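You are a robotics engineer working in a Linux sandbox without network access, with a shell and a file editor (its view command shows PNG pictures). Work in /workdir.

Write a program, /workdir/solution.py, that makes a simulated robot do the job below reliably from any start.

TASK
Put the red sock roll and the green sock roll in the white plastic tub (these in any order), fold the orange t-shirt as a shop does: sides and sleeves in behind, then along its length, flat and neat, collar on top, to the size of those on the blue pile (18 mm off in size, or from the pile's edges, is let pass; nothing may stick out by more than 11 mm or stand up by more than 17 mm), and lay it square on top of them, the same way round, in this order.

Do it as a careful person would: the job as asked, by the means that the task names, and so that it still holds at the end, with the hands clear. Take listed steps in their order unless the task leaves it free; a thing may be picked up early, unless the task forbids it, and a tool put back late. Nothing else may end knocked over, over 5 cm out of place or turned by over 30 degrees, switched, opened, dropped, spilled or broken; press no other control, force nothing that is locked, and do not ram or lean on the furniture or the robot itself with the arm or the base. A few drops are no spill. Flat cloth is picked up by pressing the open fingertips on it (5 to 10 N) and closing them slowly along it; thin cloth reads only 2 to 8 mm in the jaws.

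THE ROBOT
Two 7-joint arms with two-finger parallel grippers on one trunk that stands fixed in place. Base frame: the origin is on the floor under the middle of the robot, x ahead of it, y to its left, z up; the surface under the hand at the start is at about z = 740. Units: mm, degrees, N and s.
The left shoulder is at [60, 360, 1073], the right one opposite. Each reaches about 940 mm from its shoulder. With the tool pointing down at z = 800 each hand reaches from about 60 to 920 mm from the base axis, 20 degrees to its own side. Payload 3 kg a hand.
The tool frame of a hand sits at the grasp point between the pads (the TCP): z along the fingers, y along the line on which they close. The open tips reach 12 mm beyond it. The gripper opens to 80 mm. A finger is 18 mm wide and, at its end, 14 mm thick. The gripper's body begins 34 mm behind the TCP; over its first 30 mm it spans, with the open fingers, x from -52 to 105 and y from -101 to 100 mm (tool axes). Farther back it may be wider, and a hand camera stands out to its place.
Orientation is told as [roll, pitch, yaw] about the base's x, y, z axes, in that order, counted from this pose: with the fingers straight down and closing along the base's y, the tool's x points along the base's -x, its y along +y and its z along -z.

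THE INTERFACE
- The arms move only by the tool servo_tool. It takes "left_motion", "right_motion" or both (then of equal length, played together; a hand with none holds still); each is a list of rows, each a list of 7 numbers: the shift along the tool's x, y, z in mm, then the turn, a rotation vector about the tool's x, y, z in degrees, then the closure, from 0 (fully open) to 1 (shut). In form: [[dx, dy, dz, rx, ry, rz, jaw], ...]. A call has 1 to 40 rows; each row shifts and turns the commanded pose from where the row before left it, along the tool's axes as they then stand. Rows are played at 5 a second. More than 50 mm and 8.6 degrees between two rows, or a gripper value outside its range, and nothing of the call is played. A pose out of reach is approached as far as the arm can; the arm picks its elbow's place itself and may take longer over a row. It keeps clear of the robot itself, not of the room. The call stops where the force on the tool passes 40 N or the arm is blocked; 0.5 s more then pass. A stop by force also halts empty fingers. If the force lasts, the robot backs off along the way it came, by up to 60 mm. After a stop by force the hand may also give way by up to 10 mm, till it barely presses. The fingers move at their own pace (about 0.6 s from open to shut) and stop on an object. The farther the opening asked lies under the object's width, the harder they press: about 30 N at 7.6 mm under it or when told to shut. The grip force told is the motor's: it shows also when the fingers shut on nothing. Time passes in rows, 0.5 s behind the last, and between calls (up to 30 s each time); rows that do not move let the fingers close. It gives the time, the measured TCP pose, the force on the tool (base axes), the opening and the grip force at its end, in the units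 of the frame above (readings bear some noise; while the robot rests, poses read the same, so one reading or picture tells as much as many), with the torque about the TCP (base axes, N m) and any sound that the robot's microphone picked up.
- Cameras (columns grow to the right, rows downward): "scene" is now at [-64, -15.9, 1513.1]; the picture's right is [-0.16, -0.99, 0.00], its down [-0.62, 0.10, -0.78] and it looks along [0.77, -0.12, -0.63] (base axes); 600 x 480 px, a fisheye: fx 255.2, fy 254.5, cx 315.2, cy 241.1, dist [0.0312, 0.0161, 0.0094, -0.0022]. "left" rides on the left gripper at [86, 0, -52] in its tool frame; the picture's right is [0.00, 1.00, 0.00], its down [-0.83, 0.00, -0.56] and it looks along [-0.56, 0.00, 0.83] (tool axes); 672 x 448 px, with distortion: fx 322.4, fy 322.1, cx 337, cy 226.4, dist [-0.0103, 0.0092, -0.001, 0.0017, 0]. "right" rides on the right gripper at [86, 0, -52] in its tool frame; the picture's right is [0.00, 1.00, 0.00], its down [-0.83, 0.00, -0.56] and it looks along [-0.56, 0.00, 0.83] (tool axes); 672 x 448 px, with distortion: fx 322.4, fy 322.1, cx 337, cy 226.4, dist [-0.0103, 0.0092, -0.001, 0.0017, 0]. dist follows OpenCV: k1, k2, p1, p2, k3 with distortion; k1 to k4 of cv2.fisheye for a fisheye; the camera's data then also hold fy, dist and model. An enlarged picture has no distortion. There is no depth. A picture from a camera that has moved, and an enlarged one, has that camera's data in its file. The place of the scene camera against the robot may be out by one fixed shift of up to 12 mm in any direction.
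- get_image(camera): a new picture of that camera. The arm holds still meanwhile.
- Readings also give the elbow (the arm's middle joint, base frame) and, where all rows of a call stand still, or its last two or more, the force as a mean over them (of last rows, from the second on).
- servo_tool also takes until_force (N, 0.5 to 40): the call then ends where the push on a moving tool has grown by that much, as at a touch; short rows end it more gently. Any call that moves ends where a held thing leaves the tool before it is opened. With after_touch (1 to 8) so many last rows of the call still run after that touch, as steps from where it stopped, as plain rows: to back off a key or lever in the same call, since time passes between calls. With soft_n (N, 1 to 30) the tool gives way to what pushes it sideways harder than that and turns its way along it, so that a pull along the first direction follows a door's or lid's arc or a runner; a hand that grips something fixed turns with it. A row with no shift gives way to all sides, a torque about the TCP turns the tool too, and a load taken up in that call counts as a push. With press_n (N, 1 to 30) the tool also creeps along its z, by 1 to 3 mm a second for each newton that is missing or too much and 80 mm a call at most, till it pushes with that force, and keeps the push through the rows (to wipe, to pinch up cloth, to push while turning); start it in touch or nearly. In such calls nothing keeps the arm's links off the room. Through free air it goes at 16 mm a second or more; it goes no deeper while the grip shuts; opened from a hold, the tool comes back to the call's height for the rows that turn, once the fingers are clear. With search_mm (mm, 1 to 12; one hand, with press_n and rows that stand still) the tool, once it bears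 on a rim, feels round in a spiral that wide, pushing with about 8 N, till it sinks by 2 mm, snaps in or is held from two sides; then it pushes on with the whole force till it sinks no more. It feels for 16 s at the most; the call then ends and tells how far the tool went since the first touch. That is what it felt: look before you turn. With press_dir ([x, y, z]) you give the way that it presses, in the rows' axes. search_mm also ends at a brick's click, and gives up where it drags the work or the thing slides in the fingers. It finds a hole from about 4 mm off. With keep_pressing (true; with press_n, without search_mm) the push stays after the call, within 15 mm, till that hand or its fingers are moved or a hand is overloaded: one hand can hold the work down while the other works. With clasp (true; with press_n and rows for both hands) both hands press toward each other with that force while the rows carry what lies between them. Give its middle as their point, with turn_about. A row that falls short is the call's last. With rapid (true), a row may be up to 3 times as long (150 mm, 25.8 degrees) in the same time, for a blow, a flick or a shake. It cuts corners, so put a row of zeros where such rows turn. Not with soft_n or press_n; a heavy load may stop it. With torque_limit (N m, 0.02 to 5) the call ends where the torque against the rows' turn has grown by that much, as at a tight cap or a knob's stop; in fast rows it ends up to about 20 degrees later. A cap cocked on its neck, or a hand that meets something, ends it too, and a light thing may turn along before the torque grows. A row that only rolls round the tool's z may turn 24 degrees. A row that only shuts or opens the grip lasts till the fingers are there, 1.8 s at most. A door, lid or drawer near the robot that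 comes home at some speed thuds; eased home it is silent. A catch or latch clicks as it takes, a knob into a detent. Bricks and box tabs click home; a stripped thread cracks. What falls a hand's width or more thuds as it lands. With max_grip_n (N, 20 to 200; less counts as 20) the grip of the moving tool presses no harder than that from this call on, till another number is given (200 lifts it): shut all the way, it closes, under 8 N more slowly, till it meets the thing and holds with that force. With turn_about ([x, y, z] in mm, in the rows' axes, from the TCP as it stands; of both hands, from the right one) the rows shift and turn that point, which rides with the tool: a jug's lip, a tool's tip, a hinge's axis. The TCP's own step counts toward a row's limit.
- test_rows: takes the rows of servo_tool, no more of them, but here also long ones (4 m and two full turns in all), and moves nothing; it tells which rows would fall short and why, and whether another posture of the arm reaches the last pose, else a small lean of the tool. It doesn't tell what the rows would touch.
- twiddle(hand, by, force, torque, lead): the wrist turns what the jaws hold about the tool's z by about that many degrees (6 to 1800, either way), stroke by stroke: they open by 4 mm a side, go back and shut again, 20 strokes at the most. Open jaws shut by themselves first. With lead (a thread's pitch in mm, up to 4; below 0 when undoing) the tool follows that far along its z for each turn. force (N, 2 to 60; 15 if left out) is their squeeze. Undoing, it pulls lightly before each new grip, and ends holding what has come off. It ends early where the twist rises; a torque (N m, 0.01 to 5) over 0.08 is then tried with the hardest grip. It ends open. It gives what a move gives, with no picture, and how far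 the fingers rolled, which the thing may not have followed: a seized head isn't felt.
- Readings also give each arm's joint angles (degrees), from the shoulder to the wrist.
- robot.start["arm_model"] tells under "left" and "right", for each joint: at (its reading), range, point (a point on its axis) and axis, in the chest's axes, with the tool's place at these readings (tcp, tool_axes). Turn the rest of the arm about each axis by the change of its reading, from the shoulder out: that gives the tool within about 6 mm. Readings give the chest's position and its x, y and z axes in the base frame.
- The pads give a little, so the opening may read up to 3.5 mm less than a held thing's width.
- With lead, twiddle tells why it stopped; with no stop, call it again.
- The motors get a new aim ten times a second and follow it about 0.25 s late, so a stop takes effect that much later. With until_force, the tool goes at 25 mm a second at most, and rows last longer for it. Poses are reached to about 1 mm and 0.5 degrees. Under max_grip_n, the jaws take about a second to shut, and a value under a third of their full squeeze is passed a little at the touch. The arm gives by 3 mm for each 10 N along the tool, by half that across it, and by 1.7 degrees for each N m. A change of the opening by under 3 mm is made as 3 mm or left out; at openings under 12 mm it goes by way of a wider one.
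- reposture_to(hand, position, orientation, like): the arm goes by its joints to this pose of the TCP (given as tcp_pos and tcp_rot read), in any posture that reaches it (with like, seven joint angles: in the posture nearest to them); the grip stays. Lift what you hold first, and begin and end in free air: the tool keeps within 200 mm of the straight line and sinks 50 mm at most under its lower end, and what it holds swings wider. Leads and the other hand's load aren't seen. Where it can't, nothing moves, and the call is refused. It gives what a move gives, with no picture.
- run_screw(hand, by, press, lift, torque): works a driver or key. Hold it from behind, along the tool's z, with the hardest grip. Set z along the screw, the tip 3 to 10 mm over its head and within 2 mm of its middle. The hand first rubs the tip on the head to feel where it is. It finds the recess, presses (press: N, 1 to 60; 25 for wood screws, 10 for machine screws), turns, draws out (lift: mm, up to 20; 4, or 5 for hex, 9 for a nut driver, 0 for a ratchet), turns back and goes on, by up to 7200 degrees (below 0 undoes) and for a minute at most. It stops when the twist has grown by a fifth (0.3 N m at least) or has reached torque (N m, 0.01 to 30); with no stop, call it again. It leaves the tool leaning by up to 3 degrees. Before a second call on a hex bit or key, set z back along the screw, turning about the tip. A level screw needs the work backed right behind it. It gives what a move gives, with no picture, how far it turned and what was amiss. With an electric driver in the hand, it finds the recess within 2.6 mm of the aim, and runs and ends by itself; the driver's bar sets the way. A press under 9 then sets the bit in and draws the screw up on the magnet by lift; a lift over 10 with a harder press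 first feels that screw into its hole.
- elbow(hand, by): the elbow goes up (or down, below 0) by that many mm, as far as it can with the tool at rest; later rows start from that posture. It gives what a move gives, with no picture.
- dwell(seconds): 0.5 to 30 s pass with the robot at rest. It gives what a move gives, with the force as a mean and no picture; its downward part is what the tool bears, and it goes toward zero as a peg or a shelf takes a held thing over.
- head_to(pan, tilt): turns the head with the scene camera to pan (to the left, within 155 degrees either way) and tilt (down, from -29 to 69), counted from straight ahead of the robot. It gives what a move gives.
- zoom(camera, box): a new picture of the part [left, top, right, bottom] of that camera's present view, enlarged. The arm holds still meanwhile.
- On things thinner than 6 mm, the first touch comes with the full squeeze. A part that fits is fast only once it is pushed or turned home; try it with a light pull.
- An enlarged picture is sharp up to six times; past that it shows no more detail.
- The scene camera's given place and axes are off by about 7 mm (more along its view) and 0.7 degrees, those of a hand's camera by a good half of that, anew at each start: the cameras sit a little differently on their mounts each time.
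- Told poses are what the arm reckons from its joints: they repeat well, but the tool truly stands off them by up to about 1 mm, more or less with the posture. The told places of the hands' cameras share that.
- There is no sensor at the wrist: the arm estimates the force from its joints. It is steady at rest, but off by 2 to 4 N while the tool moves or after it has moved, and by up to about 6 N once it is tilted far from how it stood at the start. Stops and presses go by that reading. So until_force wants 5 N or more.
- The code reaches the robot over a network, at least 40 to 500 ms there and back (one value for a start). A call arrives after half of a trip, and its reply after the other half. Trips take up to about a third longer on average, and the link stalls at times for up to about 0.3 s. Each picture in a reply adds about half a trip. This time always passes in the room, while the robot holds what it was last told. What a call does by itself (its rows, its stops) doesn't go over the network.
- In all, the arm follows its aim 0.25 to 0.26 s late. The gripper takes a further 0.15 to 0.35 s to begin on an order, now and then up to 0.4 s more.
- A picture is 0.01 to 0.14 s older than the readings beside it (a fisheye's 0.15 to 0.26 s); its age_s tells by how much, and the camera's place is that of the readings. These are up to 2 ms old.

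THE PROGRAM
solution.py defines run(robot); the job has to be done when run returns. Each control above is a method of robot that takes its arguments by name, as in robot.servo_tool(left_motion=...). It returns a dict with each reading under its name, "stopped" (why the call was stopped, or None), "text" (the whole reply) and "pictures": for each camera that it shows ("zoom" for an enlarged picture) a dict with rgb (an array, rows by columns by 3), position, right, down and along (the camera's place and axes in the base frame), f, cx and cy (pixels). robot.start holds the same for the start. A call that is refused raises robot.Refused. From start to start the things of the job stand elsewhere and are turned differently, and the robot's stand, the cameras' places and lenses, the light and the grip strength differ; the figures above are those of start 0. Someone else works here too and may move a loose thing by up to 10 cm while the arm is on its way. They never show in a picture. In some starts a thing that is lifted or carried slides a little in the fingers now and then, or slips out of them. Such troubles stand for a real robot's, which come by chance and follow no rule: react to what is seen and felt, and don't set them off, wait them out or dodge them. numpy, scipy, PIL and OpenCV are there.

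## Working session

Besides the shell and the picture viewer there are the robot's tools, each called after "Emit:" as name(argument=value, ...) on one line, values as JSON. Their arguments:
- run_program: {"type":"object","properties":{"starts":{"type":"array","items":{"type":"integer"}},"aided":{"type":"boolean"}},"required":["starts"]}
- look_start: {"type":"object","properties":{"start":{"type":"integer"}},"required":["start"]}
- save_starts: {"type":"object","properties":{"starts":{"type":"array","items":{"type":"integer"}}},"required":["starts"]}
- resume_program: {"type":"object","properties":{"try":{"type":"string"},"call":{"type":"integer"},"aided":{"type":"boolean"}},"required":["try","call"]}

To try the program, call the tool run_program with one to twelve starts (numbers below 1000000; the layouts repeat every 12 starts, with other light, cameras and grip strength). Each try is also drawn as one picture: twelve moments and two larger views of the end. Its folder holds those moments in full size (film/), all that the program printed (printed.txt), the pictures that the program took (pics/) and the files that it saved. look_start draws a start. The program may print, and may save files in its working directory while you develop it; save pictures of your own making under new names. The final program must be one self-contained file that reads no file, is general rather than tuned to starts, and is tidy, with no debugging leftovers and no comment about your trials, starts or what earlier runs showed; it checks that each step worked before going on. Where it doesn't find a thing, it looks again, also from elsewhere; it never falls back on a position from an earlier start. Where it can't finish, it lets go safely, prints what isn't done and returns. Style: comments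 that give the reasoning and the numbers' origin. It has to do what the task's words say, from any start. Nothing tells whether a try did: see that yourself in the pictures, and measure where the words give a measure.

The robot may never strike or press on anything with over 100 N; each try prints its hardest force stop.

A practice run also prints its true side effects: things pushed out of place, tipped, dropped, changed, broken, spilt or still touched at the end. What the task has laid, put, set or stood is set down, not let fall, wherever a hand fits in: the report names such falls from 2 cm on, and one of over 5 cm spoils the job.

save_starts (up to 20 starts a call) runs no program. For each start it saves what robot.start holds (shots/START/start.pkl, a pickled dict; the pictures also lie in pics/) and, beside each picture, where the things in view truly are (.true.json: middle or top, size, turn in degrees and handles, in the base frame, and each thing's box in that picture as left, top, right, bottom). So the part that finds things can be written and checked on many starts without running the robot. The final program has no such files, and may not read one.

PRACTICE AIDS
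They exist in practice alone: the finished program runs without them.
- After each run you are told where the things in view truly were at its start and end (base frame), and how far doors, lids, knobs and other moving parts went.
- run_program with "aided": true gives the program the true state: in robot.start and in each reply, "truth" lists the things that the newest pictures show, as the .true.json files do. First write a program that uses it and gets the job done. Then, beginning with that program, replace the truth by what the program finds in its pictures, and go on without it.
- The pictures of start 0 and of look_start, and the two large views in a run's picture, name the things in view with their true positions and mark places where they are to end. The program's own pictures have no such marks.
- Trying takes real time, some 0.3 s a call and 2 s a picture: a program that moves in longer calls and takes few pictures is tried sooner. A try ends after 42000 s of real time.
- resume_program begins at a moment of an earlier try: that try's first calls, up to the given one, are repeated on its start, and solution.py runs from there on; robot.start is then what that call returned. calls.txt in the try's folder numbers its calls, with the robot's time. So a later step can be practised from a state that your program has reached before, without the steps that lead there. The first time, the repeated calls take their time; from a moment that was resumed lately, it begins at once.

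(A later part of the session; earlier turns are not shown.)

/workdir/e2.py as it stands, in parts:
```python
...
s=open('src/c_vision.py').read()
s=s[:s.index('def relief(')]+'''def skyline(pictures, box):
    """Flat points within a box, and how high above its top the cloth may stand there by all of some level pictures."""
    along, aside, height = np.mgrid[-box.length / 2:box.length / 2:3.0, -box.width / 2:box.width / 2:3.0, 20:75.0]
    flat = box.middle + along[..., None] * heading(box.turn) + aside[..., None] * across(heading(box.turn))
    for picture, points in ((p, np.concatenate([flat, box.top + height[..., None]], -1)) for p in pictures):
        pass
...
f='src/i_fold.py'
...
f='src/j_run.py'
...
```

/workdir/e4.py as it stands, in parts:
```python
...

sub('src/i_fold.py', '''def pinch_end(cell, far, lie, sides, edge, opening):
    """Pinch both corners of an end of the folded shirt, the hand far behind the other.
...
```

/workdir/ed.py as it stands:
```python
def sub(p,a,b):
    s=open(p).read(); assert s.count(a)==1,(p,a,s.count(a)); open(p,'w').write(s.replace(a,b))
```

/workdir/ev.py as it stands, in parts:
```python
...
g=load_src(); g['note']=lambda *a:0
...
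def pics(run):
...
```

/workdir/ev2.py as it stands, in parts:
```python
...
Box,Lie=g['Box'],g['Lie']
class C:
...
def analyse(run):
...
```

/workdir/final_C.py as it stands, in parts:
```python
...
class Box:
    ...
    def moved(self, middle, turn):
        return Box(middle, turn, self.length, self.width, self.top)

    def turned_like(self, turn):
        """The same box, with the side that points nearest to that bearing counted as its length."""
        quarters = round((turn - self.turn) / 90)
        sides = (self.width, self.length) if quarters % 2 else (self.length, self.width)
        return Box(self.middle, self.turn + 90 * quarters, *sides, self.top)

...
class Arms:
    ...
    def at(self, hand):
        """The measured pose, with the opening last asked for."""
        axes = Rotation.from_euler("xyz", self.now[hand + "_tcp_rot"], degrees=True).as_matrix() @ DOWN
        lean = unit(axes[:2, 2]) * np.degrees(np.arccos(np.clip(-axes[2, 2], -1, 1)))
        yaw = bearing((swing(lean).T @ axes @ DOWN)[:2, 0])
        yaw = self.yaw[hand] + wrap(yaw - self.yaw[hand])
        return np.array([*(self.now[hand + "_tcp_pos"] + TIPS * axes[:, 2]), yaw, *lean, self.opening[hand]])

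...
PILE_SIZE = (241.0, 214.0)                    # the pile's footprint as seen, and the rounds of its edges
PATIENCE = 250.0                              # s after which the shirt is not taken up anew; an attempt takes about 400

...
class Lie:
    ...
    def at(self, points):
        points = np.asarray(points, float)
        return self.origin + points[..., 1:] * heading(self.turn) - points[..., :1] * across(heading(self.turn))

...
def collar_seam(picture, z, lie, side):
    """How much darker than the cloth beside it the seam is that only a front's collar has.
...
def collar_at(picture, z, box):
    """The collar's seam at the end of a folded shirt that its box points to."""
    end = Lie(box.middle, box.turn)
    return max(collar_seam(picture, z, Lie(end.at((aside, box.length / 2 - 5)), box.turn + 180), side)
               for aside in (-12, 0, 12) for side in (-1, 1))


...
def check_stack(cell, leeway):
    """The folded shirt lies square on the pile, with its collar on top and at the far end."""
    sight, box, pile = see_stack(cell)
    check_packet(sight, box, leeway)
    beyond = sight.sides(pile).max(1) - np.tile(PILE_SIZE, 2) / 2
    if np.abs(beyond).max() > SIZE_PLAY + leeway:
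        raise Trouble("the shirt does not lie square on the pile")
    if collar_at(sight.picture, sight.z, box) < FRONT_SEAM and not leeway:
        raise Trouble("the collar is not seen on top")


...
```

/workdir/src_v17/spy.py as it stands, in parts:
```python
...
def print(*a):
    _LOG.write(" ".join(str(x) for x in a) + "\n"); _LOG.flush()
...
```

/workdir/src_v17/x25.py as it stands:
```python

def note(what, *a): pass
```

View /workdir/view/a.png

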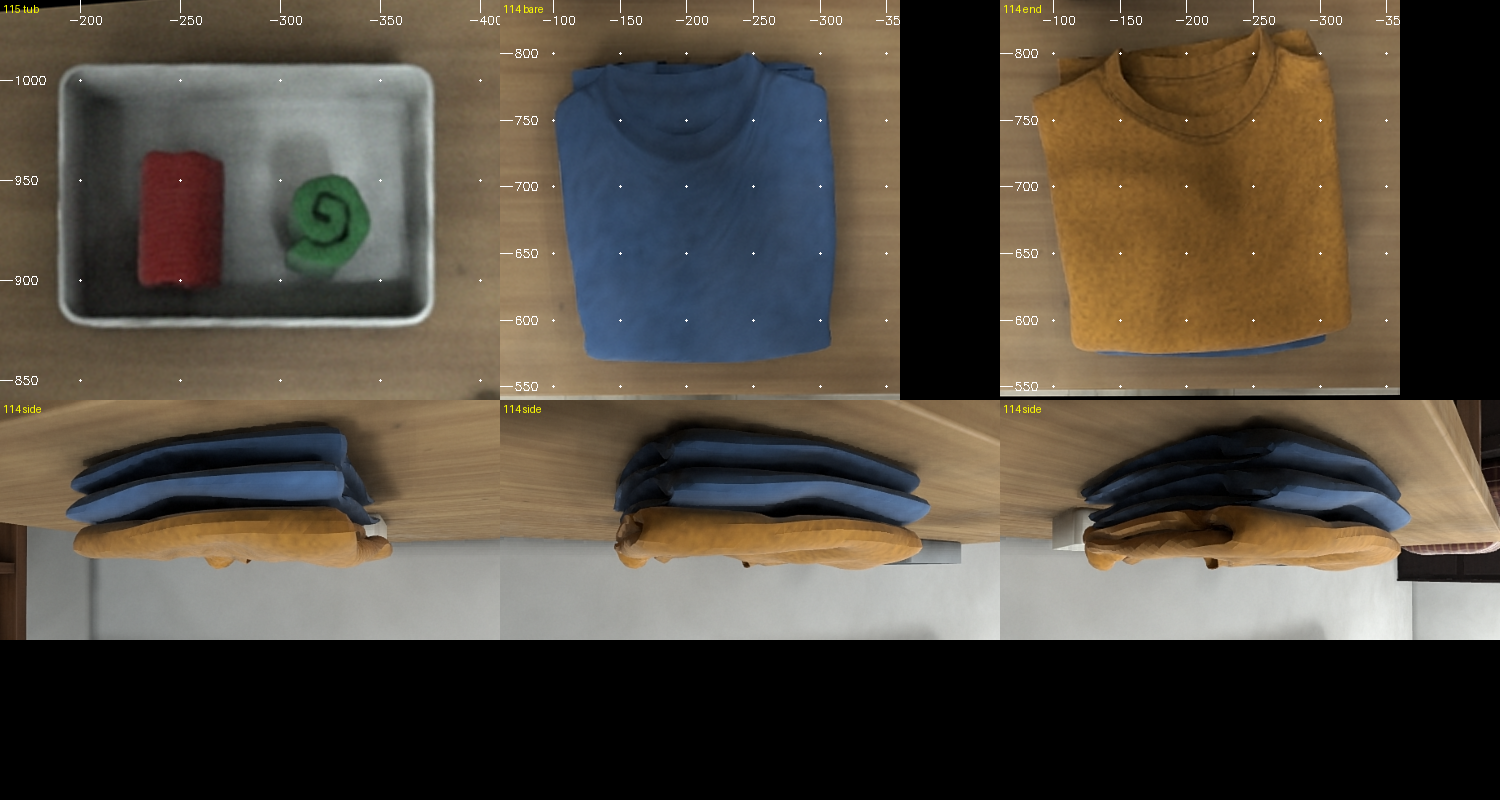

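```bash
cd /workdir && for r in runs/027_start29 $(ls -d runs/028* runs/029* runs/030* | sed -n '1p;2p;14p'); do echo "== $r $(tail -1 $r/calls.txt)"; sed -n '/^def take_off_pile/,/^def fold_onto_pile/p' $r/solution.py | cut -c1-150; done; ls -d runs/028* runs/029* runs/030* | tr '\n' ' '; grep -l "taken up again" runs/02[89]*/log.txt runs/030*/log.txt runs/03[13]*/printed.txt 2>/dev/null
```

```text
== runs/027_start29 387 853.7 s servo_tool
def take_off_pile(cell):
    """If the shirt lies on the pile, trail it onto the table to the left. Hung from a corner of its fold, it comes undone."""
    pile = cell.boxes["pile"]
    for _ in range(3):
        try:
            points = look(cell, "right", pile.middle[1], pile.top + 10).points
        except Trouble:
            return
        points = points[pile.gap(points) < -28]
        if len(points) * GRID ** 2 < 1000:
            return
        spot = points[np.argmax(points @ heading(pile.turn + 135))]
        pinch(cell, plies=2, right=pinch_pose(cell, "right", spot, pile.turn + 90, slack=40.0, level=pile.top))
        last = holding("right", 640, 240, 90)
        carry(cell, {"right": changed(cell.arms.at("right"), z=TABLE + 470), "left": cell.parked("left")},
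              holding("right", 690, -20, 450), holding("right", 690, 0, 380), last, *release(last))


def fold_and_stack(cell, leeway):
    """One attempt, from the shirt lying anyhow. Its measures may be off by the leeway beyond what the task lets pass."""
    if "basket" in cell.home:
        take_off_pile(cell)
    else:
        empty_basket(cell)
    make_room(cell)
    fold_near_side(cell, *open_out(cell))
    collar = fold_in_half(cell, leeway)
    check_packet(*see_packet(cell, collar)[:2], leeway + 12)      # the collar still stands out past the hem
    bring_pile(cell, collar)
    turn_onto_pile(cell, collar)
    check_stack(cell, leeway + 4)                                 # patting moves the edges a little
    pat_flat(cell, 28.0, 30.0, 33.0)
    check_stack(cell, 0.0)
    cell.move_pile("full pile", cell.home["pile"], 30.0)
    pat_flat(cell, 35.0)
    check_stack(cell, 3.0)                                        # the hidden pile's place is now less sure


def stack_shirt(cell):
    for left in reversed(range(ATTEMPTS)):
        try:
            # With no attempt left, a fold that is roughly right is better than none.
            return fold_and_stack(cell, 0.0 if left else 20.0)
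        except Trouble as trouble:
            if not left:
                raise
            print("The shirt is taken up again:", trouble)
            let_go(cell)


def put_back(cell):
    """Return what was pushed aside. The task lets 50 mm and 30 degrees pass."""
    def astray(name):
        box, home = cell.boxes[name], cell.home.get(name, cell.boxes[name])
        return np.linalg.norm(box.middle - home.middle) > 38 or abs(wrap(box.turn - home.turn)) > 20

    if astray("basket"):
        cell.move_basket(cell.home["basket"], 28.0)
    if astray("pile"):
        cell.move_pile("full pile", cell.home["pile"], 30.0)
    for name in ("basket", "pile"):
        if astray(name):
            raise Trouble("the %s is out of place" % name)


def check_socks(cell):
    if len(socks_in_tub(cell, over_tub(cell, "right", OPEN))) < len(SOCKS):
        put_socks_away(cell)


def run(robot):
    cell = Cell(robot)
    try:
        cell.survey()
    except Trouble as trouble:
        print("Nothing is done:", trouble)
        return
    for step, undone in ((put_socks_away, "The sock rolls are not both in the tub"),
                         (stack_shirt, "The shirt does not lie neatly folded on the pile"),
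                         (put_back, "What was pushed aside is not all back"),
                         (check_socks, "The sock rolls are not both seen in the tub at the end")):
        try:
            step(cell)
            cell.rest()
        except (Trouble, Lost, robot.Refused) as trouble:
            print("%s: %s" % (undone, trouble))
            try:
                let_go(cell)
            except Trouble:
                cell.arms.go({h: changed(cell.arms.at(h), opening=OPEN) for h in HANDS})
STARTS = {24: [526.1, 197.3, 1065.5, 587.4, -239.8, 1087.0], 25: [620.2, 259.4, 1079.1, 618.3, -219.8, 1066.9], 26: [580.3, 160.1, 1065.9, 309.9, -697

import time as _t
def note(what, *a):
    print(what, *[("[%s %.1f m%.1f]" % (x.origin, x.turn, x.misfit)) if isinstance(x, Lie) else "[%s %.1f %.0fx%.0f]" % (x.middle, x.turn, x.length, x

def which(robot):
    for n, p in STARTS.items():
        if np.linalg.norm(np.array(p) - np.r_[robot.start["left_tcp_pos"], robot.start["right_tcp_pos"]]) < 2: return n

class Cutoff(BaseException): pass
FORCE, CUTOFF, _T0 = None, 1e9, _t.time()
_real_run, _go = run, Arms.go
def _go2(self, *a, **k):
    if _t.time() - _T0 > CUTOFF: raise Cutoff()
    return _go(self, *a, **k)
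Arms.go = _go2
def _forced(name):
    old = globals()[name]
    def new(cell, *a):
        global FORCE, PEEK
        if FORCE == name:
            FORCE = None; PEEK = True
            if name == "pat_flat": old(cell, *a)
            if name == "fold_in_half": note("strip", lengthwise(look(cell, "left", cell.hem - 150, TABLE + 8))[0])
            raise Trouble("FORCED at " + name)
        return old(cell, *a)
    globals()[name] = new
for _name in ("fold_in_half", "bring_pile", "pat_flat"): _forced(_name)
_near = fold_near_side
def fold_near_side(cell, *a):
    global PEEK
    PEEK = False
    return _near(cell, *a)
_let_go = let_go
def let_go(cell):
    global PEEK
    PEEK = True; print("let_go")
    return _let_go(cell)

def run(robot):
    global FORCE, CUTOFF, PEEK
    n = which(robot)
    FORCE = {24: "fold_in_half", 25: "bring_pile", 26: "pat_flat", 28: "fold_in_half", 31: "bring_pile", 32: "pat_flat", 33: "pat_flat"}.get(n)
    again = n and not FORCE
    if n: CUTOFF = 16500
    print("variant", n, FORCE)
    try:
        _real_run(robot)
        print("DONE")
        if again:
            cell = _CELL[-1]; basket = cell.boxes["basket"]; PEEK = True
            cell.move_basket(basket.moved((905 + basket.length / 2, max(basket.middle[1], 240.0)), 0.0), 25.0)
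            stack_shirt(cell); print("DONE AGAIN")
    except Cutoff:
        print("CUTOFF")
    except (Trouble, Lost) as t:
        print("FAILED", t)


import time as _time, json as _json
_LOG = open("log.txt", "a"); _ST = open("state.jsonl", "a")
def print(*a):
    _LOG.write(" ".join(str(x) for x in a) + "\n"); _LOG.flush()
np.set_printoptions(precision=1, suppress=True, linewidth=200)
PEEK = globals().get("PEEK", False)
_CELL = []
_init = Cell.__init__
def _init2(self, robot):
    _init(self, robot); _CELL.append(self)
Cell.__init__ = _init2
def _box(b): return [list(map(float, b.middle)), float(b.turn), float(b.length), float(b.width), float(b.top)]
def _dump(n):
    if _CELL:
        c = _CELL[-1]
        _ST.write(_json.dumps(dict(n=n, errors={h: list(map(float, e)) for h, e in c.errors.items()}, boxes={k: _box(b) for k, b in c.boxes.items()},
            home={k: _box(b) for k, b in getattr(c, "home", {}).items()}, front=None if c.front is None else float(c.front), left_edge=float(min(c.lef
            yaw={h: float(v) for h, v in c.arms.yaw.items()}, opening={h: float(v) for h, v in c.arms.opening.items()})) + "\n"); _ST.flush()
def restore(robot, s):
    c = Cell(robot); c.errors = {h: np.array(e) for h, e in s["errors"].items()}; c.boxes = {k: Box(*b) for k, b in s["boxes"].items()}
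    c.home = {k: Box(*b) for k, b in s["home"].items()}; c.front = c.arms.front = s["front"]; c.left_edge = s.get("left_edge", 9999); c.lane = s["lane
    robot._n = s["n"]
    return c
def peek(cell, box=(165, 70, 465, 370)):
    cell.robot.zoom(camera="scene", box=list(box))
class Spy:
    def __init__(self, robot):
        self._r = robot; self.start = robot.start; self.Refused = robot.Refused; self._t = robot.start["time"]; self._n = 0; self._w = _time.time()
    def __getattr__(self, name):
        def call(**k):
            _dump(self._n)
            r = getattr(self._r, name)(**k); self._n += 1
            s = "  #%d %s t=%.1f(+%.1f) w=%.0f" % (self._n, name[:5], r.get("time", self._t), r.get("time", self._t) - self._t, _time.time() - self._w
            if name == "servo_tool":
                s += " %dr " % len(k.get("left_motion") or k.get("right_motion")) + " ".join(n for n in k if "motion" not in n)
                for h in HANDS:
                    if h + "_motion" in k:
                        s += " %s%s%s w%.1f F%s" % (h[0].upper(), np.round(r[h + "_tcp_pos"]).astype(int), np.round(r[h + "_tcp_rot"]).astype(int), r[
                s += " " + " ".join(l[:170] for l in r["text"].split("\n") if not l.startswith(("time", "left_", "right_", "chest", "head", "left join
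            elif name in ("elbow", "reposture_to"):
                h = k["hand"]; s += " %s %s%s e%s q%s " % (h, np.round(r[h + "_tcp_pos"]).astype(int), np.round(r[h + "_tcp_rot"]).astype(int), np.rou
                s += " ".join(l[:170] for l in r["text"].split("\n") if not l.startswith(("time", "left_", "right_", "chest", "head", "left joints", "
            elif name in ("get_image", "zoom"):
                s += " " + k["camera"]
                for t in r.get("truth") or []:
                    if "orange" in t.get("name", "") and t["lies_open"] != 0.19: s += " TRUTH %s top %d open %.2f" % (np.array(t["own_corners"] + [t["
                    if "blue" in t.get("name", "") and t["centre"][2] > 765: s += " BLUE %s %s" % (t["centre"][:2], t["yaw"])
            print(s)
            if PEEK and name == "servo_tool" and not set(k) & {"press_n"} and any(0.8 < r[h + "_width"] < 14 and r[h + "_tcp_pos"][2] > 880 for h in H
                self.zoom(camera="scene", box=[165, 70, 465, 370])
            return r
        return call
_run = run
def run(robot):
    spy = Spy(robot)
    try:
        if robot.start['time'] == 0 and globals().get("HEAD", True): spy.head_to(pan=3, tilt=35)
        _run(spy)
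    except Exception:
        import traceback; print(traceback.format_exc()); raise
    finally:
        _dump(spy._n)
== runs/028_start34 70 125.4 s reposture_to
def take_off_pile(cell):
    """If the shirt lies on the pile, trail it onto the table to the left. Hung from a corner of its fold, it comes undone."""
    pile = cell.boxes["pile"]
    for _ in range(3):
        try:
            points = look(cell, "right", pile.middle[1], pile.top + 10).points
        except Trouble:
            return
        points = points[pile.gap(points) < -28]
        if len(points) * GRID ** 2 < 1000:
            return
        spot = points[np.argmax(points @ heading(pile.turn + 135))]
        pinch(cell, plies=2, right=pinch_pose(cell, "right", spot, pile.turn + 90, slack=40.0, level=pile.top))
        last = holding("right", 640, 240, 90)
        carry(cell, {"right": changed(cell.arms.at("right"), z=TABLE + 470), "left": cell.parked("left")},
              holding("right", 690, -20, 450), holding("right", 690, 0, 380), last, *release(last))


def fold_and_stack(cell, leeway):
    """One attempt, from the shirt lying anyhow. Its measures may be off by the leeway beyond what the task lets pass."""
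    if "basket" in cell.home:
        take_off_pile(cell)
    else:
        empty_basket(cell)
    make_room(cell)
    fold_near_side(cell, *open_out(cell))
    collar = fold_in_half(cell, leeway)
    check_packet(*see_packet(cell, collar)[:2], leeway + 12)      # the collar still stands out past the hem
    bring_pile(cell, collar)
    turn_onto_pile(cell, collar)
    check_stack(cell, leeway + 4)                                 # patting moves the edges a little
    pat_flat(cell, 28.0, 30.0, 33.0)
    check_stack(cell, 0.0)
    cell.move_pile("full pile", cell.home["pile"], 30.0)
    pat_flat(cell, 35.0)
    check_stack(cell, 3.0)                                        # the hidden pile's place is now less sure


def stack_shirt(cell):
    for left in reversed(range(ATTEMPTS)):
        try:
            # With no attempt left, a fold that is roughly right is better than none.
            return fold_and_stack(cell, 0.0 if left else 20.0)
        except Trouble as trouble:
            if not left:
                raise
            print("The shirt is taken up again:", trouble)
            let_go(cell)


def put_back(cell):
    """Return what was pushed aside. The task lets 50 mm and 30 degrees pass."""
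    def astray(name):
        box, home = cell.boxes[name], cell.home.get(name, cell.boxes[name])
        return np.linalg.norm(box.middle - home.middle) > 38 or abs(wrap(box.turn - home.turn)) > 20

    if astray("basket"):
        cell.move_basket(cell.home["basket"], 28.0)
    if astray("pile"):
        cell.move_pile("full pile", cell.home["pile"], 30.0)
    for name in ("basket", "pile"):
        if astray(name):
            raise Trouble("the %s is out of place" % name)


def check_socks(cell):
    if len(socks_in_tub(cell, over_tub(cell, "right", OPEN))) < len(SOCKS):
        put_socks_away(cell)


def run(robot):
    cell = Cell(robot)
    try:
        cell.survey()
    except Trouble as trouble:
        print("Nothing is done:", trouble)
        return
    for step, undone in ((put_socks_away, "The sock rolls are not both in the tub"),
                         (stack_shirt, "The shirt does not lie neatly folded on the pile"),
                         (put_back, "What was pushed aside is not all back"),
                         (check_socks, "The sock rolls are not both seen in the tub at the end")):
        try:
            step(cell)
            cell.rest()
        except (Trouble, Lost, robot.Refused) as trouble:
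            print("%s: %s" % (undone, trouble))
            try:
                let_go(cell)
            except Trouble:
                cell.arms.go({h: changed(cell.arms.at(h), opening=OPEN) for h in HANDS})
STARTS = {24: [526.1, 197.3, 1065.5, 587.4, -239.8, 1087.0], 25: [620.2, 259.4, 1079.1, 618.3, -219.8, 1066.9], 26: [580.3, 160.1, 1065.9, 309.9, -697


def note(what, *a):
    print(what, *[("[%s %.1f m%.1f]" % (x.origin, x.turn, x.misfit)) if isinstance(x, Lie) else "[%s %.1f %.0fx%.0f]" % (x.middle, x.turn, x.length, x

def run(robot):
    cell = Cell(robot)
    cell.survey()
    try:
        put_socks_away(cell)
    except Trouble as t:
        print("FAILED", t)
    cell.rest()
    pile = cell.boxes["pile"]
    cell.view_down("right", pile.middle, pile.top + 40)
    for turn in pile.turn + np.array([-25.0, 0.0, 25.0]):
        cell.view_from("right", pose(pile.middle - 175 * heading(turn), pile.top + 67, turn, OPEN, 55 * heading(turn)))
        note("side", pile)
    cell.travel(right=pose(pile.middle, pile.top + 80, pile.turn, SHUT))
    cell.rest()
    b = cell.boxes["basket"]
    cell.view_from("left", pose(b.middle - 215 * heading(0), b.top + 50, 0, OPEN, 55 * heading(0)))
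    note("heap", b)
    cell.rest()


import time as _time, json as _json
_LOG = open("log.txt", "a"); _ST = open("state.jsonl", "a")
def print(*a):
    _LOG.write(" ".join(str(x) for x in a) + "\n"); _LOG.flush()
np.set_printoptions(precision=1, suppress=True, linewidth=200)
PEEK = globals().get("PEEK", False)
_CELL = []
_init = Cell.__init__
def _init2(self, robot):
    _init(self, robot); _CELL.append(self)
Cell.__init__ = _init2
def _box(b): return [list(map(float, b.middle)), float(b.turn), float(b.length), float(b.width), float(b.top)]
< truncated lines 344-393 >
...._n)
== runs/028_start36 70 153.7 s reposture_to
def take_off_pile(cell):
    """If the shirt lies on the pile, trail it onto the table to the left. Hung from a corner of its fold, it comes undone."""
    pile = cell.boxes["pile"]
    for _ in range(3):
        try:
            points = look(cell, "right", pile.middle[1], pile.top + 10).points
        except Trouble:
            return
        points = points[pile.gap(points) < -28]
        if len(points) * GRID ** 2 < 1000:
            return
        spot = points[np.argmax(points @ heading(pile.turn + 135))]
        pinch(cell, plies=2, right=pinch_pose(cell, "right", spot, pile.turn + 90, slack=40.0, level=pile.top))
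        last = holding("right", 640, 240, 90)
        carry(cell, {"right": changed(cell.arms.at("right"), z=TABLE + 470), "left": cell.parked("left")},
              holding("right", 690, -20, 450), holding("right", 690, 0, 380), last, *release(last))


def fold_and_stack(cell, leeway):
    """One attempt, from the shirt lying anyhow. Its measures may be off by the leeway beyond what the task lets pass."""
    if "basket" in cell.home:
        take_off_pile(cell)
    else:
        empty_basket(cell)
    make_room(cell)
    fold_near_side(cell, *open_out(cell))
    collar = fold_in_half(cell, leeway)
    check_packet(*see_packet(cell, collar)[:2], leeway + 12)      # the collar still stands out past the hem
    bring_pile(cell, collar)
    turn_onto_pile(cell, collar)
    check_stack(cell, leeway + 4)                                 # patting moves the edges a little
    pat_flat(cell, 28.0, 30.0, 33.0)
    check_stack(cell, 0.0)
    cell.move_pile("full pile", cell.home["pile"], 30.0)
    pat_flat(cell, 35.0)
    check_stack(cell, 3.0)                                        # the hidden pile's place is now less sure


def stack_shirt(cell):
    for left in reversed(range(ATTEMPTS)):
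        try:
            # With no attempt left, a fold that is roughly right is better than none.
            return fold_and_stack(cell, 0.0 if left else 20.0)
        except Trouble as trouble:
            if not left:
                raise
            print("The shirt is taken up again:", trouble)
            let_go(cell)


def put_back(cell):
    """Return what was pushed aside. The task lets 50 mm and 30 degrees pass."""
    def astray(name):
        box, home = cell.boxes[name], cell.home.get(name, cell.boxes[name])
        return np.linalg.norm(box.middle - home.middle) > 38 or abs(wrap(box.turn - home.turn)) > 20

    if astray("basket"):
        cell.move_basket(cell.home["basket"], 28.0)
    if astray("pile"):
        cell.move_pile("full pile", cell.home["pile"], 30.0)
    for name in ("basket", "pile"):
        if astray(name):
            raise Trouble("the %s is out of place" % name)


def check_socks(cell):
    if len(socks_in_tub(cell, over_tub(cell, "right", OPEN))) < len(SOCKS):
        put_socks_away(cell)


def run(robot):
    cell = Cell(robot)
    try:
        cell.survey()
    except Trouble as trouble:
        print("Nothing is done:", trouble)
        return
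    for step, undone in ((put_socks_away, "The sock rolls are not both in the tub"),
                         (stack_shirt, "The shirt does not lie neatly folded on the pile"),
                         (put_back, "What was pushed aside is not all back"),
                         (check_socks, "The sock rolls are not both seen in the tub at the end")):
        try:
            step(cell)
            cell.rest()
        except (Trouble, Lost, robot.Refused) as trouble:
            print("%s: %s" % (undone, trouble))
            try:
                let_go(cell)
            except Trouble:
                cell.arms.go({h: changed(cell.arms.at(h), opening=OPEN) for h in HANDS})
STARTS = {24: [526.1, 197.3, 1065.5, 587.4, -239.8, 1087.0], 25: [620.2, 259.4, 1079.1, 618.3, -219.8, 1066.9], 26: [580.3, 160.1, 1065.9, 309.9, -697


def note(what, *a):
    print(what, *[("[%s %.1f m%.1f]" % (x.origin, x.turn, x.misfit)) if isinstance(x, Lie) else "[%s %.1f %.0fx%.0f]" % (x.middle, x.turn, x.length, x

def run(robot):
    cell = Cell(robot)
    cell.survey()
    try:
        put_socks_away(cell)
    except Trouble as t:
        print("FAILED", t)
    cell.rest()
    pile = cell.boxes["pile"]
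    cell.view_down("right", pile.middle, pile.top + 40)
    for turn in pile.turn + np.array([-25.0, 0.0, 25.0]):
        cell.view_from("right", pose(pile.middle - 175 * heading(turn), pile.top + 67, turn, OPEN, 55 * heading(turn)))
        note("side", pile)
    cell.travel(right=pose(pile.middle, pile.top + 80, pile.turn, SHUT))
    cell.rest()
    b = cell.boxes["basket"]
    cell.view_from("left", pose(b.middle - 215 * heading(0), b.top + 50, 0, OPEN, 55 * heading(0)))
    note("heap", b)
    cell.rest()


import time as _time, json as _json
_LOG = open("log.txt", "a"); _ST = open("state.jsonl", "a")
def print(*a):
    _LOG.write(" ".join(str(x) for x in a) + "\n"); _LOG.flush()
np.set_printoptions(precision=1, suppress=True, linewidth=200)
PEEK = globals().get("PEEK", False)
_CELL = []
_init = Cell.__init__
def _init2(self, robot):
    _init(self, robot); _CELL.append(self)
Cell.__init__ = _init2
def _box(b): return [list(map(float, b.middle)), float(b.turn), float(b.length), float(b.width), float(b.top)]
def _dump(n):
    if _CELL:
        c = _CELL[-1]
        _ST.write(_json.dumps(dict(n=n, errors={h: list(map(float, e)) for h, e in c.errors.items()}, boxes={k: _box(b) for k, b in c.boxes.items()},
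            home={k: _box(b) for k, b in getattr(c, "home", {}).items()}, front=None if c.front is None else float(c.front), left_edge=float(min(c.lef
            yaw={h: float(v) for h, v in c.arms.yaw.items()}, opening={h: float(v) for h, v in c.arms.opening.items()})) + "\n"); _ST.flush()
def restore(robot, s):
    c = Cell(robot); c.errors = {h: np.array(e) for h, e in s["errors"].items()}; c.boxes = {k: Box(*b) for k, b in s["boxes"].items()}
    c.home = {k: Box(*b) for k, b in s["home"].items()}; c.front = c.arms.front = s["front"]; c.left_edge = s.get("left_edge", 9999); c.lane = s["lane
    robot._n = s["n"]
    return c
def peek(cell, box=(165, 70, 465, 370)):
    cell.robot.zoom(camera="scene", box=list(box))
class Spy:
    def __init__(self, robot):
        self._r = robot; self.start = robot.start; self.Refused = robot.Refused; self._t = robot.start["time"]; self._n = 0; self._w = _time.time()
    def __getattr__(self, name):
        def call(**k):
            _dump(self._n)
            r = getattr(self._r, name)(**k); self._n += 1
            s = "  #%d %s t=%.1f(+%.1f) w=%.0f" % (self._n, name[:5], r.get("time", self._t), r.get("time", self._t) - self._t, _time.time() - self._w
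            if name == "servo_tool":
                s += " %dr " % len(k.get("left_motion") or k.get("right_motion")) + " ".join(n for n in k if "motion" not in n)
                for h in HANDS:
                    if h + "_motion" in k:
                        s += " %s%s%s w%.1f F%s" % (h[0].upper(), np.round(r[h + "_tcp_pos"]).astype(int), np.round(r[h + "_tcp_rot"]).astype(int), r[
                s += " " + " ".join(l[:170] for l in r["text"].split("\n") if not l.startswith(("time", "left_", "right_", "chest", "head", "left join
            elif name in ("elbow", "reposture_to"):
                h = k["hand"]; s += " %s %s%s e%s q%s " % (h, np.round(r[h + "_tcp_pos"]).astype(int), np.round(r[h + "_tcp_rot"]).astype(int), np.rou
                s += " ".join(l[:170] for l in r["text"].split("\n") if not l.startswith(("time", "left_", "right_", "chest", "head", "left joints", "
            elif name in ("get_image", "zoom"):
                s += " " + k["camera"]
                for t in r.get("truth") or []:
                    if "orange" in t.get("name", "") and t["lies_open"] != 0.19: s += " TRUTH %s top %d open %.2f" % (np.array(t["own_corners"] + [t["
                    if "blue" in t.get("name", "") and t["centre"][2] > 765: s += " BLUE %s %s" % (t["centre"][:2], t["yaw"])
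            print(s)
            if PEEK and name == "servo_tool" and not set(k) & {"press_n"} and any(0.8 < r[h + "_width"] < 14 and r[h + "_tcp_pos"][2] > 880 for h in H
                self.zoom(camera="scene", box=[165, 70, 465, 370])
            return r
        return call
_run = run
def run(robot):
    spy = Spy(robot)
    try:
        if robot.start['time'] == 0 and globals().get("HEAD", True): spy.head_to(pan=3, tilt=35)
        _run(spy)
    except Exception:
        import traceback; print(traceback.format_exc()); raise
    finally:
        _dump(spy._n)
== runs/029_start13 302 691.4 s servo_tool
def take_off_pile(cell):
    """If the shirt lies on the pile, trail it onto the table to the left. Hung from a corner of its fold, it comes undone."""
    pile = cell.boxes["pile"]
    for _ in range(3):
        try:
            points = look(cell, "right", pile.middle[1], pile.top + 10).points
        except Trouble:
            return
        points = points[pile.gap(points) < -28]
        if len(points) * GRID ** 2 < 1000:
            return
        spot = points[np.argmax(points @ heading(pile.turn + 135))]
        pinch(cell, plies=2, right=pinch_pose(cell, "right", spot, pile.turn + 90, slack=40.0, level=pile.top))
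        last = holding("right", 640, 240, 90)
        carry(cell, {"right": changed(cell.arms.at("right"), z=TABLE + 470), "left": cell.parked("left")},
              holding("right", 690, -20, 450), holding("right", 690, 0, 380), last, *release(last))


def fold_onto_pile(cell, leeway):
def take_off_pile(cell):
    # a failed check is logged, and the remaining steps are tried instead of a redo
    if _t.time() - _T0 > 5200:
        print("NO REDO"); raise Cutoff()
    return _off(cell)
_check = check_stack
def check_stack(cell, leeway):
    try: _check(cell, leeway)
    except Trouble as t: print("CHECK FAILED", t)

VARIANTS = {}
def run(robot):
    global LAY_ON, LAY_LEFT, HEM_SHORT, END_FROM, END_PINCH
    n = which(robot) or 0
    k = n % 12
    LAY_ON, LAY_LEFT = {0: (-20, 3), 1: (-20, 3), 2: (-20, 3), 3: (-20, 3), 4: (-4, 20), 5: (-4, 20), 6: (-4, -15), 7: (-4, -15)}.get(k, (-4, 3))
    HEM_SHORT, END_FROM, END_PINCH = (35.0, 21.0, 54.0) if k % 2 == 0 else (38.0, 22.0, 52.0)
    print("variant", n, LAY_ON, LAY_LEFT, HEM_SHORT)
    try:
        _real_run(robot)
        print("DONE")
        cell = _CELL[-1]
        see_stack(cell); cell.rest()
    except Cutoff:
        print("CUTOFF")
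    except (Trouble, Lost) as t:
        print("FAILED", t)


import time as _time, json as _json
_LOG = open("log.txt", "a"); _ST = open("state.jsonl", "a")
def print(*a):
    _LOG.write(" ".join(str(x) for x in a) + "\n"); _LOG.flush()
np.set_printoptions(precision=1, suppress=True, linewidth=200)
PEEK = globals().get("PEEK", False)
_CELL = []
_init = Cell.__init__
def _init2(self, robot):
    _init(self, robot); _CELL.append(self)
Cell.__init__ = _init2
def _box(b): return [list(map(float, b.middle)), float(b.turn), float(b.length), float(b.width), float(b.top)]
def _dump(n):
    if _CELL:
        c = _CELL[-1]
        _ST.write(_json.dumps(dict(n=n, errors={h: list(map(float, e)) for h, e in c.errors.items()}, boxes={k: _box(b) for k, b in c.boxes.items()},
            home={k: _box(b) for k, b in getattr(c, "home", {}).items()}, front=None if c.front is None else float(c.front), left_edge=float(min(c.lef
            yaw={h: float(v) for h, v in c.arms.yaw.items()}, opening={h: float(v) for h, v in c.arms.opening.items()})) + "\n"); _ST.flush()
def restore(robot, s):
    c = Cell(robot); c.errors = {h: np.array(e) for h, e in s["errors"].items()}; c.boxes = {k: Box(*b) for k, b in s["boxes"].items()}
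    c.home = {k: Box(*b) for k, b in s["home"].items()}; c.front = c.arms.front = s["front"]; c.left_edge = s.get("left_edge", 9999); c.lane = s["lane
    robot._n = s["n"]
    return c
def peek(cell, box=(165, 70, 465, 370)):
    cell.robot.zoom(camera="scene", box=list(box))
class Spy:
    def __init__(self, robot):
        self._r = robot; self.start = robot.start; self.Refused = robot.Refused; self._t = robot.start["time"]; self._n = 0; self._w = _time.time()
    def __getattr__(self, name):
        def call(**k):
            _dump(self._n)
            r = getattr(self._r, name)(**k); self._n += 1
            s = "  #%d %s t=%.1f(+%.1f) w=%.0f" % (self._n, name[:5], r.get("time", self._t), r.get("time", self._t) - self._t, _time.time() - self._w
            if name == "servo_tool":
                s += " %dr " % len(k.get("left_motion") or k.get("right_motion")) + " ".join(n for n in k if "motion" not in n)
                for h in HANDS:
                    if h + "_motion" in k:
                        s += " %s%s%s w%.1f F%s" % (h[0].upper(), np.round(r[h + "_tcp_pos"]).astype(int), np.round(r[h + "_tcp_rot"]).astype(int), r[
                s += " " + " ".join(l[:170] for l in r["text"].split("\n") if not l.startswith(("time", "left_", "right_", "chest", "head", "left join
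            elif name in ("elbow", "reposture_to"):
                h = k["hand"]; s += " %s %s%s e%s q%s " % (h, np.round(r[h + "_tcp_pos"]).astype(int), np.round(r[h + "_tcp_rot"]).astype(int), np.rou
                s += " ".join(l[:170] for l in r["text"].split("\n") if not l.startswith(("time", "left_", "right_", "chest", "head", "left joints", "
            elif name in ("get_image", "zoom"):
                s += " " + k["camera"]
                for t in r.get("truth") or []:
                    if "orange" in t.get("name", "") and t["lies_open"] != 0.19: s += " TRUTH %s top %d open %.2f" % (np.array(t["own_corners"] + [t["
                    if "blue" in t.get("name", "") and t["centre"][2] > 765: s += " BLUE %s %s" % (t["centre"][:2], t["yaw"])
            print(s)
            if PEEK and name == "servo_tool" and not set(k) & {"press_n"} and any(0.8 < r[h + "_width"] < 14 and r[h + "_tcp_pos"][2] > 880 for h in H
                self.zoom(camera="scene", box=[165, 70, 465, 370])
            return r
        return call
_run = run
def run(robot):
    spy = Spy(robot)
    try:
        if robot.start['time'] == 0 and globals().get("HEAD", True): spy.head_to(pan=3, tilt=35)
        _run(spy)
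    except Exception:
        import traceback; print(traceback.format_exc()); raise
    finally:
        _dump(spy._n)
runs/028_start34 runs/028_start36 runs/028_start37 runs/028_start38 runs/028_start39 runs/028_start40 runs/028_start41 runs/028_start42 runs/028_start43 runs/028_start44 runs/028_start45 runs/028_start47 runs/029_start12 runs/029_start13 runs/029_start14 runs/029_start15 runs/029_start16 runs/029_start17 runs/029_start18 runs/029_start19 runs/029_start32 runs/029_start33 runs/029_start34 runs/029_start35 runs/030_start24 runs/030_start25 runs/030_start26 runs/030_start27 runs/030_start28 runs/030_start29 runs/030_start30 runs/030_start31 runs/030_start32 runs/030_start33 runs/030_start34 runs/030_start35 
```

```bash
cd /workdir && python3 - <<'EOF'
from ed import sub
sub('src/d_cell.py','PATIENCE = 250.0                              # s after which the shirt is not taken up anew; an attempt takes about 400',
 'PATIENCE = 800.0                              # s after which the shirt is not taken up anew; an attempt takes about 450')
sub('src/f_outline.py','''    """The collar's seam at the end of a folded shirt that its box points to."""
    end = Lie(box.middle, box.turn)
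    return max(collar_seam(picture, z, Lie(end.at((aside, box.length / 2 - 5)), box.turn + 180), side)
               for aside in (-12, 0, 12) for side in (-1, 1))''','''    """The fainter half of the collar's seam at the end of a folded shirt that its box points to.

    A shoulder that has rolled back hides the half on its side.
    """
    end = Lie(box.middle, box.turn)
    return min(max(collar_seam(picture, z, Lie(end.at((aside, box.length / 2 - 5)), box.turn + 180), side) for aside in (-12, 0, 12))
               for side in (-1, 1))''')
sub('src/f_outline.py','''box.turn + 180), side) for aside in (-12, 0, 12))
               for side in (-1, 1))''','''box.turn + 180), side)
                   for aside in (-12, 0, 12)) for side in (-1, 1))''')
sub('src/i_fold.py','"the collar is not seen on top"','"the whole collar is not seen on top"')
EOF
./mkfinal.sh && diff final_C.py solution.py; cat > ev6.py <<'EOF'
from ev2 import *
T=g['Trouble']
def tr(f,*a):
    try: f(*a); return 'ok'
    except T as e: return 'FAIL(%s)'%e
class Stop(Exception): pass
def stop(*a): raise Stop()
g['pinch_end']=stop
class S:
    hem=0
    def __init__(s,p,front): s.p,s.front=p,front
    def view(s,*a): return s.p
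    def leeway(s): return 0.0
def strip(c):
    try: g['fold_in_half'](c)
    except Stop: pass
for run in sorted(glob.glob('runs/%s_start*'%sys.argv[1])):
    P=pics(run); front=g['table_edges'](P[0])[0]
    k=[i for i,p in enumerate(P) if p['hand']=='left' and 1080<p['position'][2]<1110 and 40<p['position'][1]<80 and p['position'][0]>610 and i>20]
    s0=g['Sight'](P[k[0]],752,front-20)
    line=[run[-3:],'strip',tr(strip,S(P[k[0]-3],front)),'packet',tr(g['check_packet'],s0,g['lengthwise'](s0)[0],9.0)]
    bare=P[k[1]-1]; b=g['find_box'](bare,'pile')
    if b:
        b=b.turned_like(0); line+=['pile ends %.2f %.2f'%tuple(g['collar_at'](bare,781,b.moved(b.middle,b.turn+t)) for t in (0,180))]
    r=analyse(run)
    if r:
        out,groups,pile1,t=r
        line+=['laid',tr(g['check_stack'],C(out[0][3],out[0][0]),2.0),'end',tr(g['check_stack'],C(pile1,out[1][0]),0.0)]
    print(*line)
EOF
(timeout 500 python3 ev6.py 033 > /tmp/c.txt 2>&1 & timeout 500 python3 ev6.py 031 > /tmp/b.txt 2>&1; wait); cat /tmp/b.txt /tmp/c.txt; python3 fake.py src/x25.py 1 2>&1 | grep -v "^  " | tail -22 | tr '\n' ';'
```

```text
1800 solution.py
526c526
< PATIENCE = 250.0                              # s after which the shirt is not taken up anew; an attempt takes about 400
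---
> PATIENCE = 800.0                              # s after which the shirt is not taken up anew; an attempt takes about 450
983c983,986
<     """The collar's seam at the end of a folded shirt that its box points to."""
---
>     """The fainter half of the collar's seam at the end of a folded shirt that its box points to.
> 
>     A shoulder that has rolled back hides the half on its side.
>     """
985,986c988,989
<     return max(collar_seam(picture, z, Lie(end.at((aside, box.length / 2 - 5)), box.turn + 180), side)
<                for aside in (-12, 0, 12) for side in (-1, 1))
---
>     return min(max(collar_seam(picture, z, Lie(end.at((aside, box.length / 2 - 5)), box.turn + 180), side)
>                    for aside in (-12, 0, 12)) for side in (-1, 1))
1630c1633
<         raise Trouble("the collar is not seen on top")
---
>         raise Trouble("the whole collar is not seen on top")
100 strip ok packet ok pile ends 0.10 0.02
101 strip ok packet ok pile ends 0.10 0.02 laid ok end ok
102 strip ok packet ok pile ends 0.10 0.01 laid ok end ok
103 strip ok packet ok pile ends 0.10 0.01 laid ok end ok
104 strip ok packet ok pile ends 0.10 0.02 laid ok end ok
105 strip ok packet ok pile ends 0.10 0.02 laid ok end ok
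106 strip ok packet ok pile ends 0.10 0.02 laid ok end ok
107 strip ok packet ok pile ends 0.10 0.02 laid ok end ok
108 strip ok packet ok pile ends 0.10 0.02 laid FAIL(the folded shirt's edges are not straight) end FAIL(the folded shirt's edges are not straight)
109 strip ok packet ok pile ends 0.10 0.01 laid ok end ok
110 strip ok packet ok pile ends 0.10 0.02 laid ok end ok
111 strip ok packet ok pile ends 0.10 0.02 laid ok end ok
112 strip ok packet ok pile ends 0.10 0.02 laid ok end ok
113 strip ok packet ok pile ends 0.10 0.02 laid FAIL(the folded shirt's edges are not straight) end FAIL(the folded shirt's edges are not straight)
114 strip ok packet ok pile ends 0.10 0.01 laid ok end ok
115 strip ok packet ok pile ends 0.10 0.02 laid ok end ok
116 strip ok packet ok pile ends 0.10 0.02 laid ok end ok
117 strip ok packet ok pile ends 0.10 0.02 laid ok end FAIL(the whole collar is not seen on top)
118 strip ok packet ok pile ends 0.10 0.02 laid ok end ok
119 strip ok packet ok pile ends 0.10 0.02 laid ok end ok
120 strip ok packet ok pile ends 0.10 0.03 laid ok end ok
121 strip ok packet ok pile ends 0.10 0.02 laid ok end ok
122 strip ok packet ok pile ends 0.10 0.02 laid ok end ok
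123 strip ok packet ok pile ends 0.10 0.01 laid ok end ok
===== 1;>> push basket [1062.  326.] 0 t=52;>> push pile [ 677. -425.] 7 t=74;>> take_end t=101;>> lay_diagonal t=128;>> spread t=142;>> spread t=169;>> fold_near_side t=182;>> fold_in_half t=197;>> see_collar t=217;>> see_collar t=218;>> push pile [ 678. -215.] 3 t=240;>> turn_onto_pile t=267;>> left_behind t=285;>> left_behind t=285;>> push full pile [ 687. -374.] 7 t=307;>> push basket [739. 326.] -4 t=395;t=435;
```

```bash
cd /workdir && cp solution.py final_D.py && grep -nE "open\(|import |note\(|truth|trial|start [0-9]|run 0|debug|TODO|pickle|print\(" solution.py | cut -c1-150; python3 - <<'EOF'
import ast,re
src=open('/workdir/solution.py').read(); t=ast.parse(src)
names=[n.name for n in ast.walk(t) if isinstance(n,(ast.FunctionDef,ast.ClassDef))]+[x.id for n in t.body if isinstance(n,ast.Assign) for tg in n.targets for x in ast.walk(tg) if isinstance(x,ast.Name)]
print('unused:',[n for n in set(names) if len(re.findall(r'\b%s\b'%n,src))<2])
g={}; exec(compile(src,'solution.py','exec'),g); print(callable(g['run']), g['PATIENCE'])
EOF
```

```text
2:import cv2
3:import numpy as np
4:from scipy.ndimage import binary_fill_holes, map_coordinates
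5:from scipy.optimize import least_squares
6:from scipy.spatial.transform import Rotation
492:        def misfit(trial):
493:            cameras = [remounted(p, trial[part[p["hand"]]]) for p in pictures]
495:            return np.concatenate([r.ravel() for r in rest] + [trial / likely])
828:            print("socks:", trouble)
1161:            print("emptying the basket:", trouble)
1291:            print("opening the shirt:", trouble)
1544:        print("The shirt will not lie the same way round: the pile's collars point toward the robot.")
1749:                print("The shirt is tidied again:", trouble)
1755:            print("The shirt is taken up again:", trouble)
1786:        print("Nothing is done:", trouble)
1796:            print("%s: %s" % (undone, trouble))
unused: []
True 800.0
```

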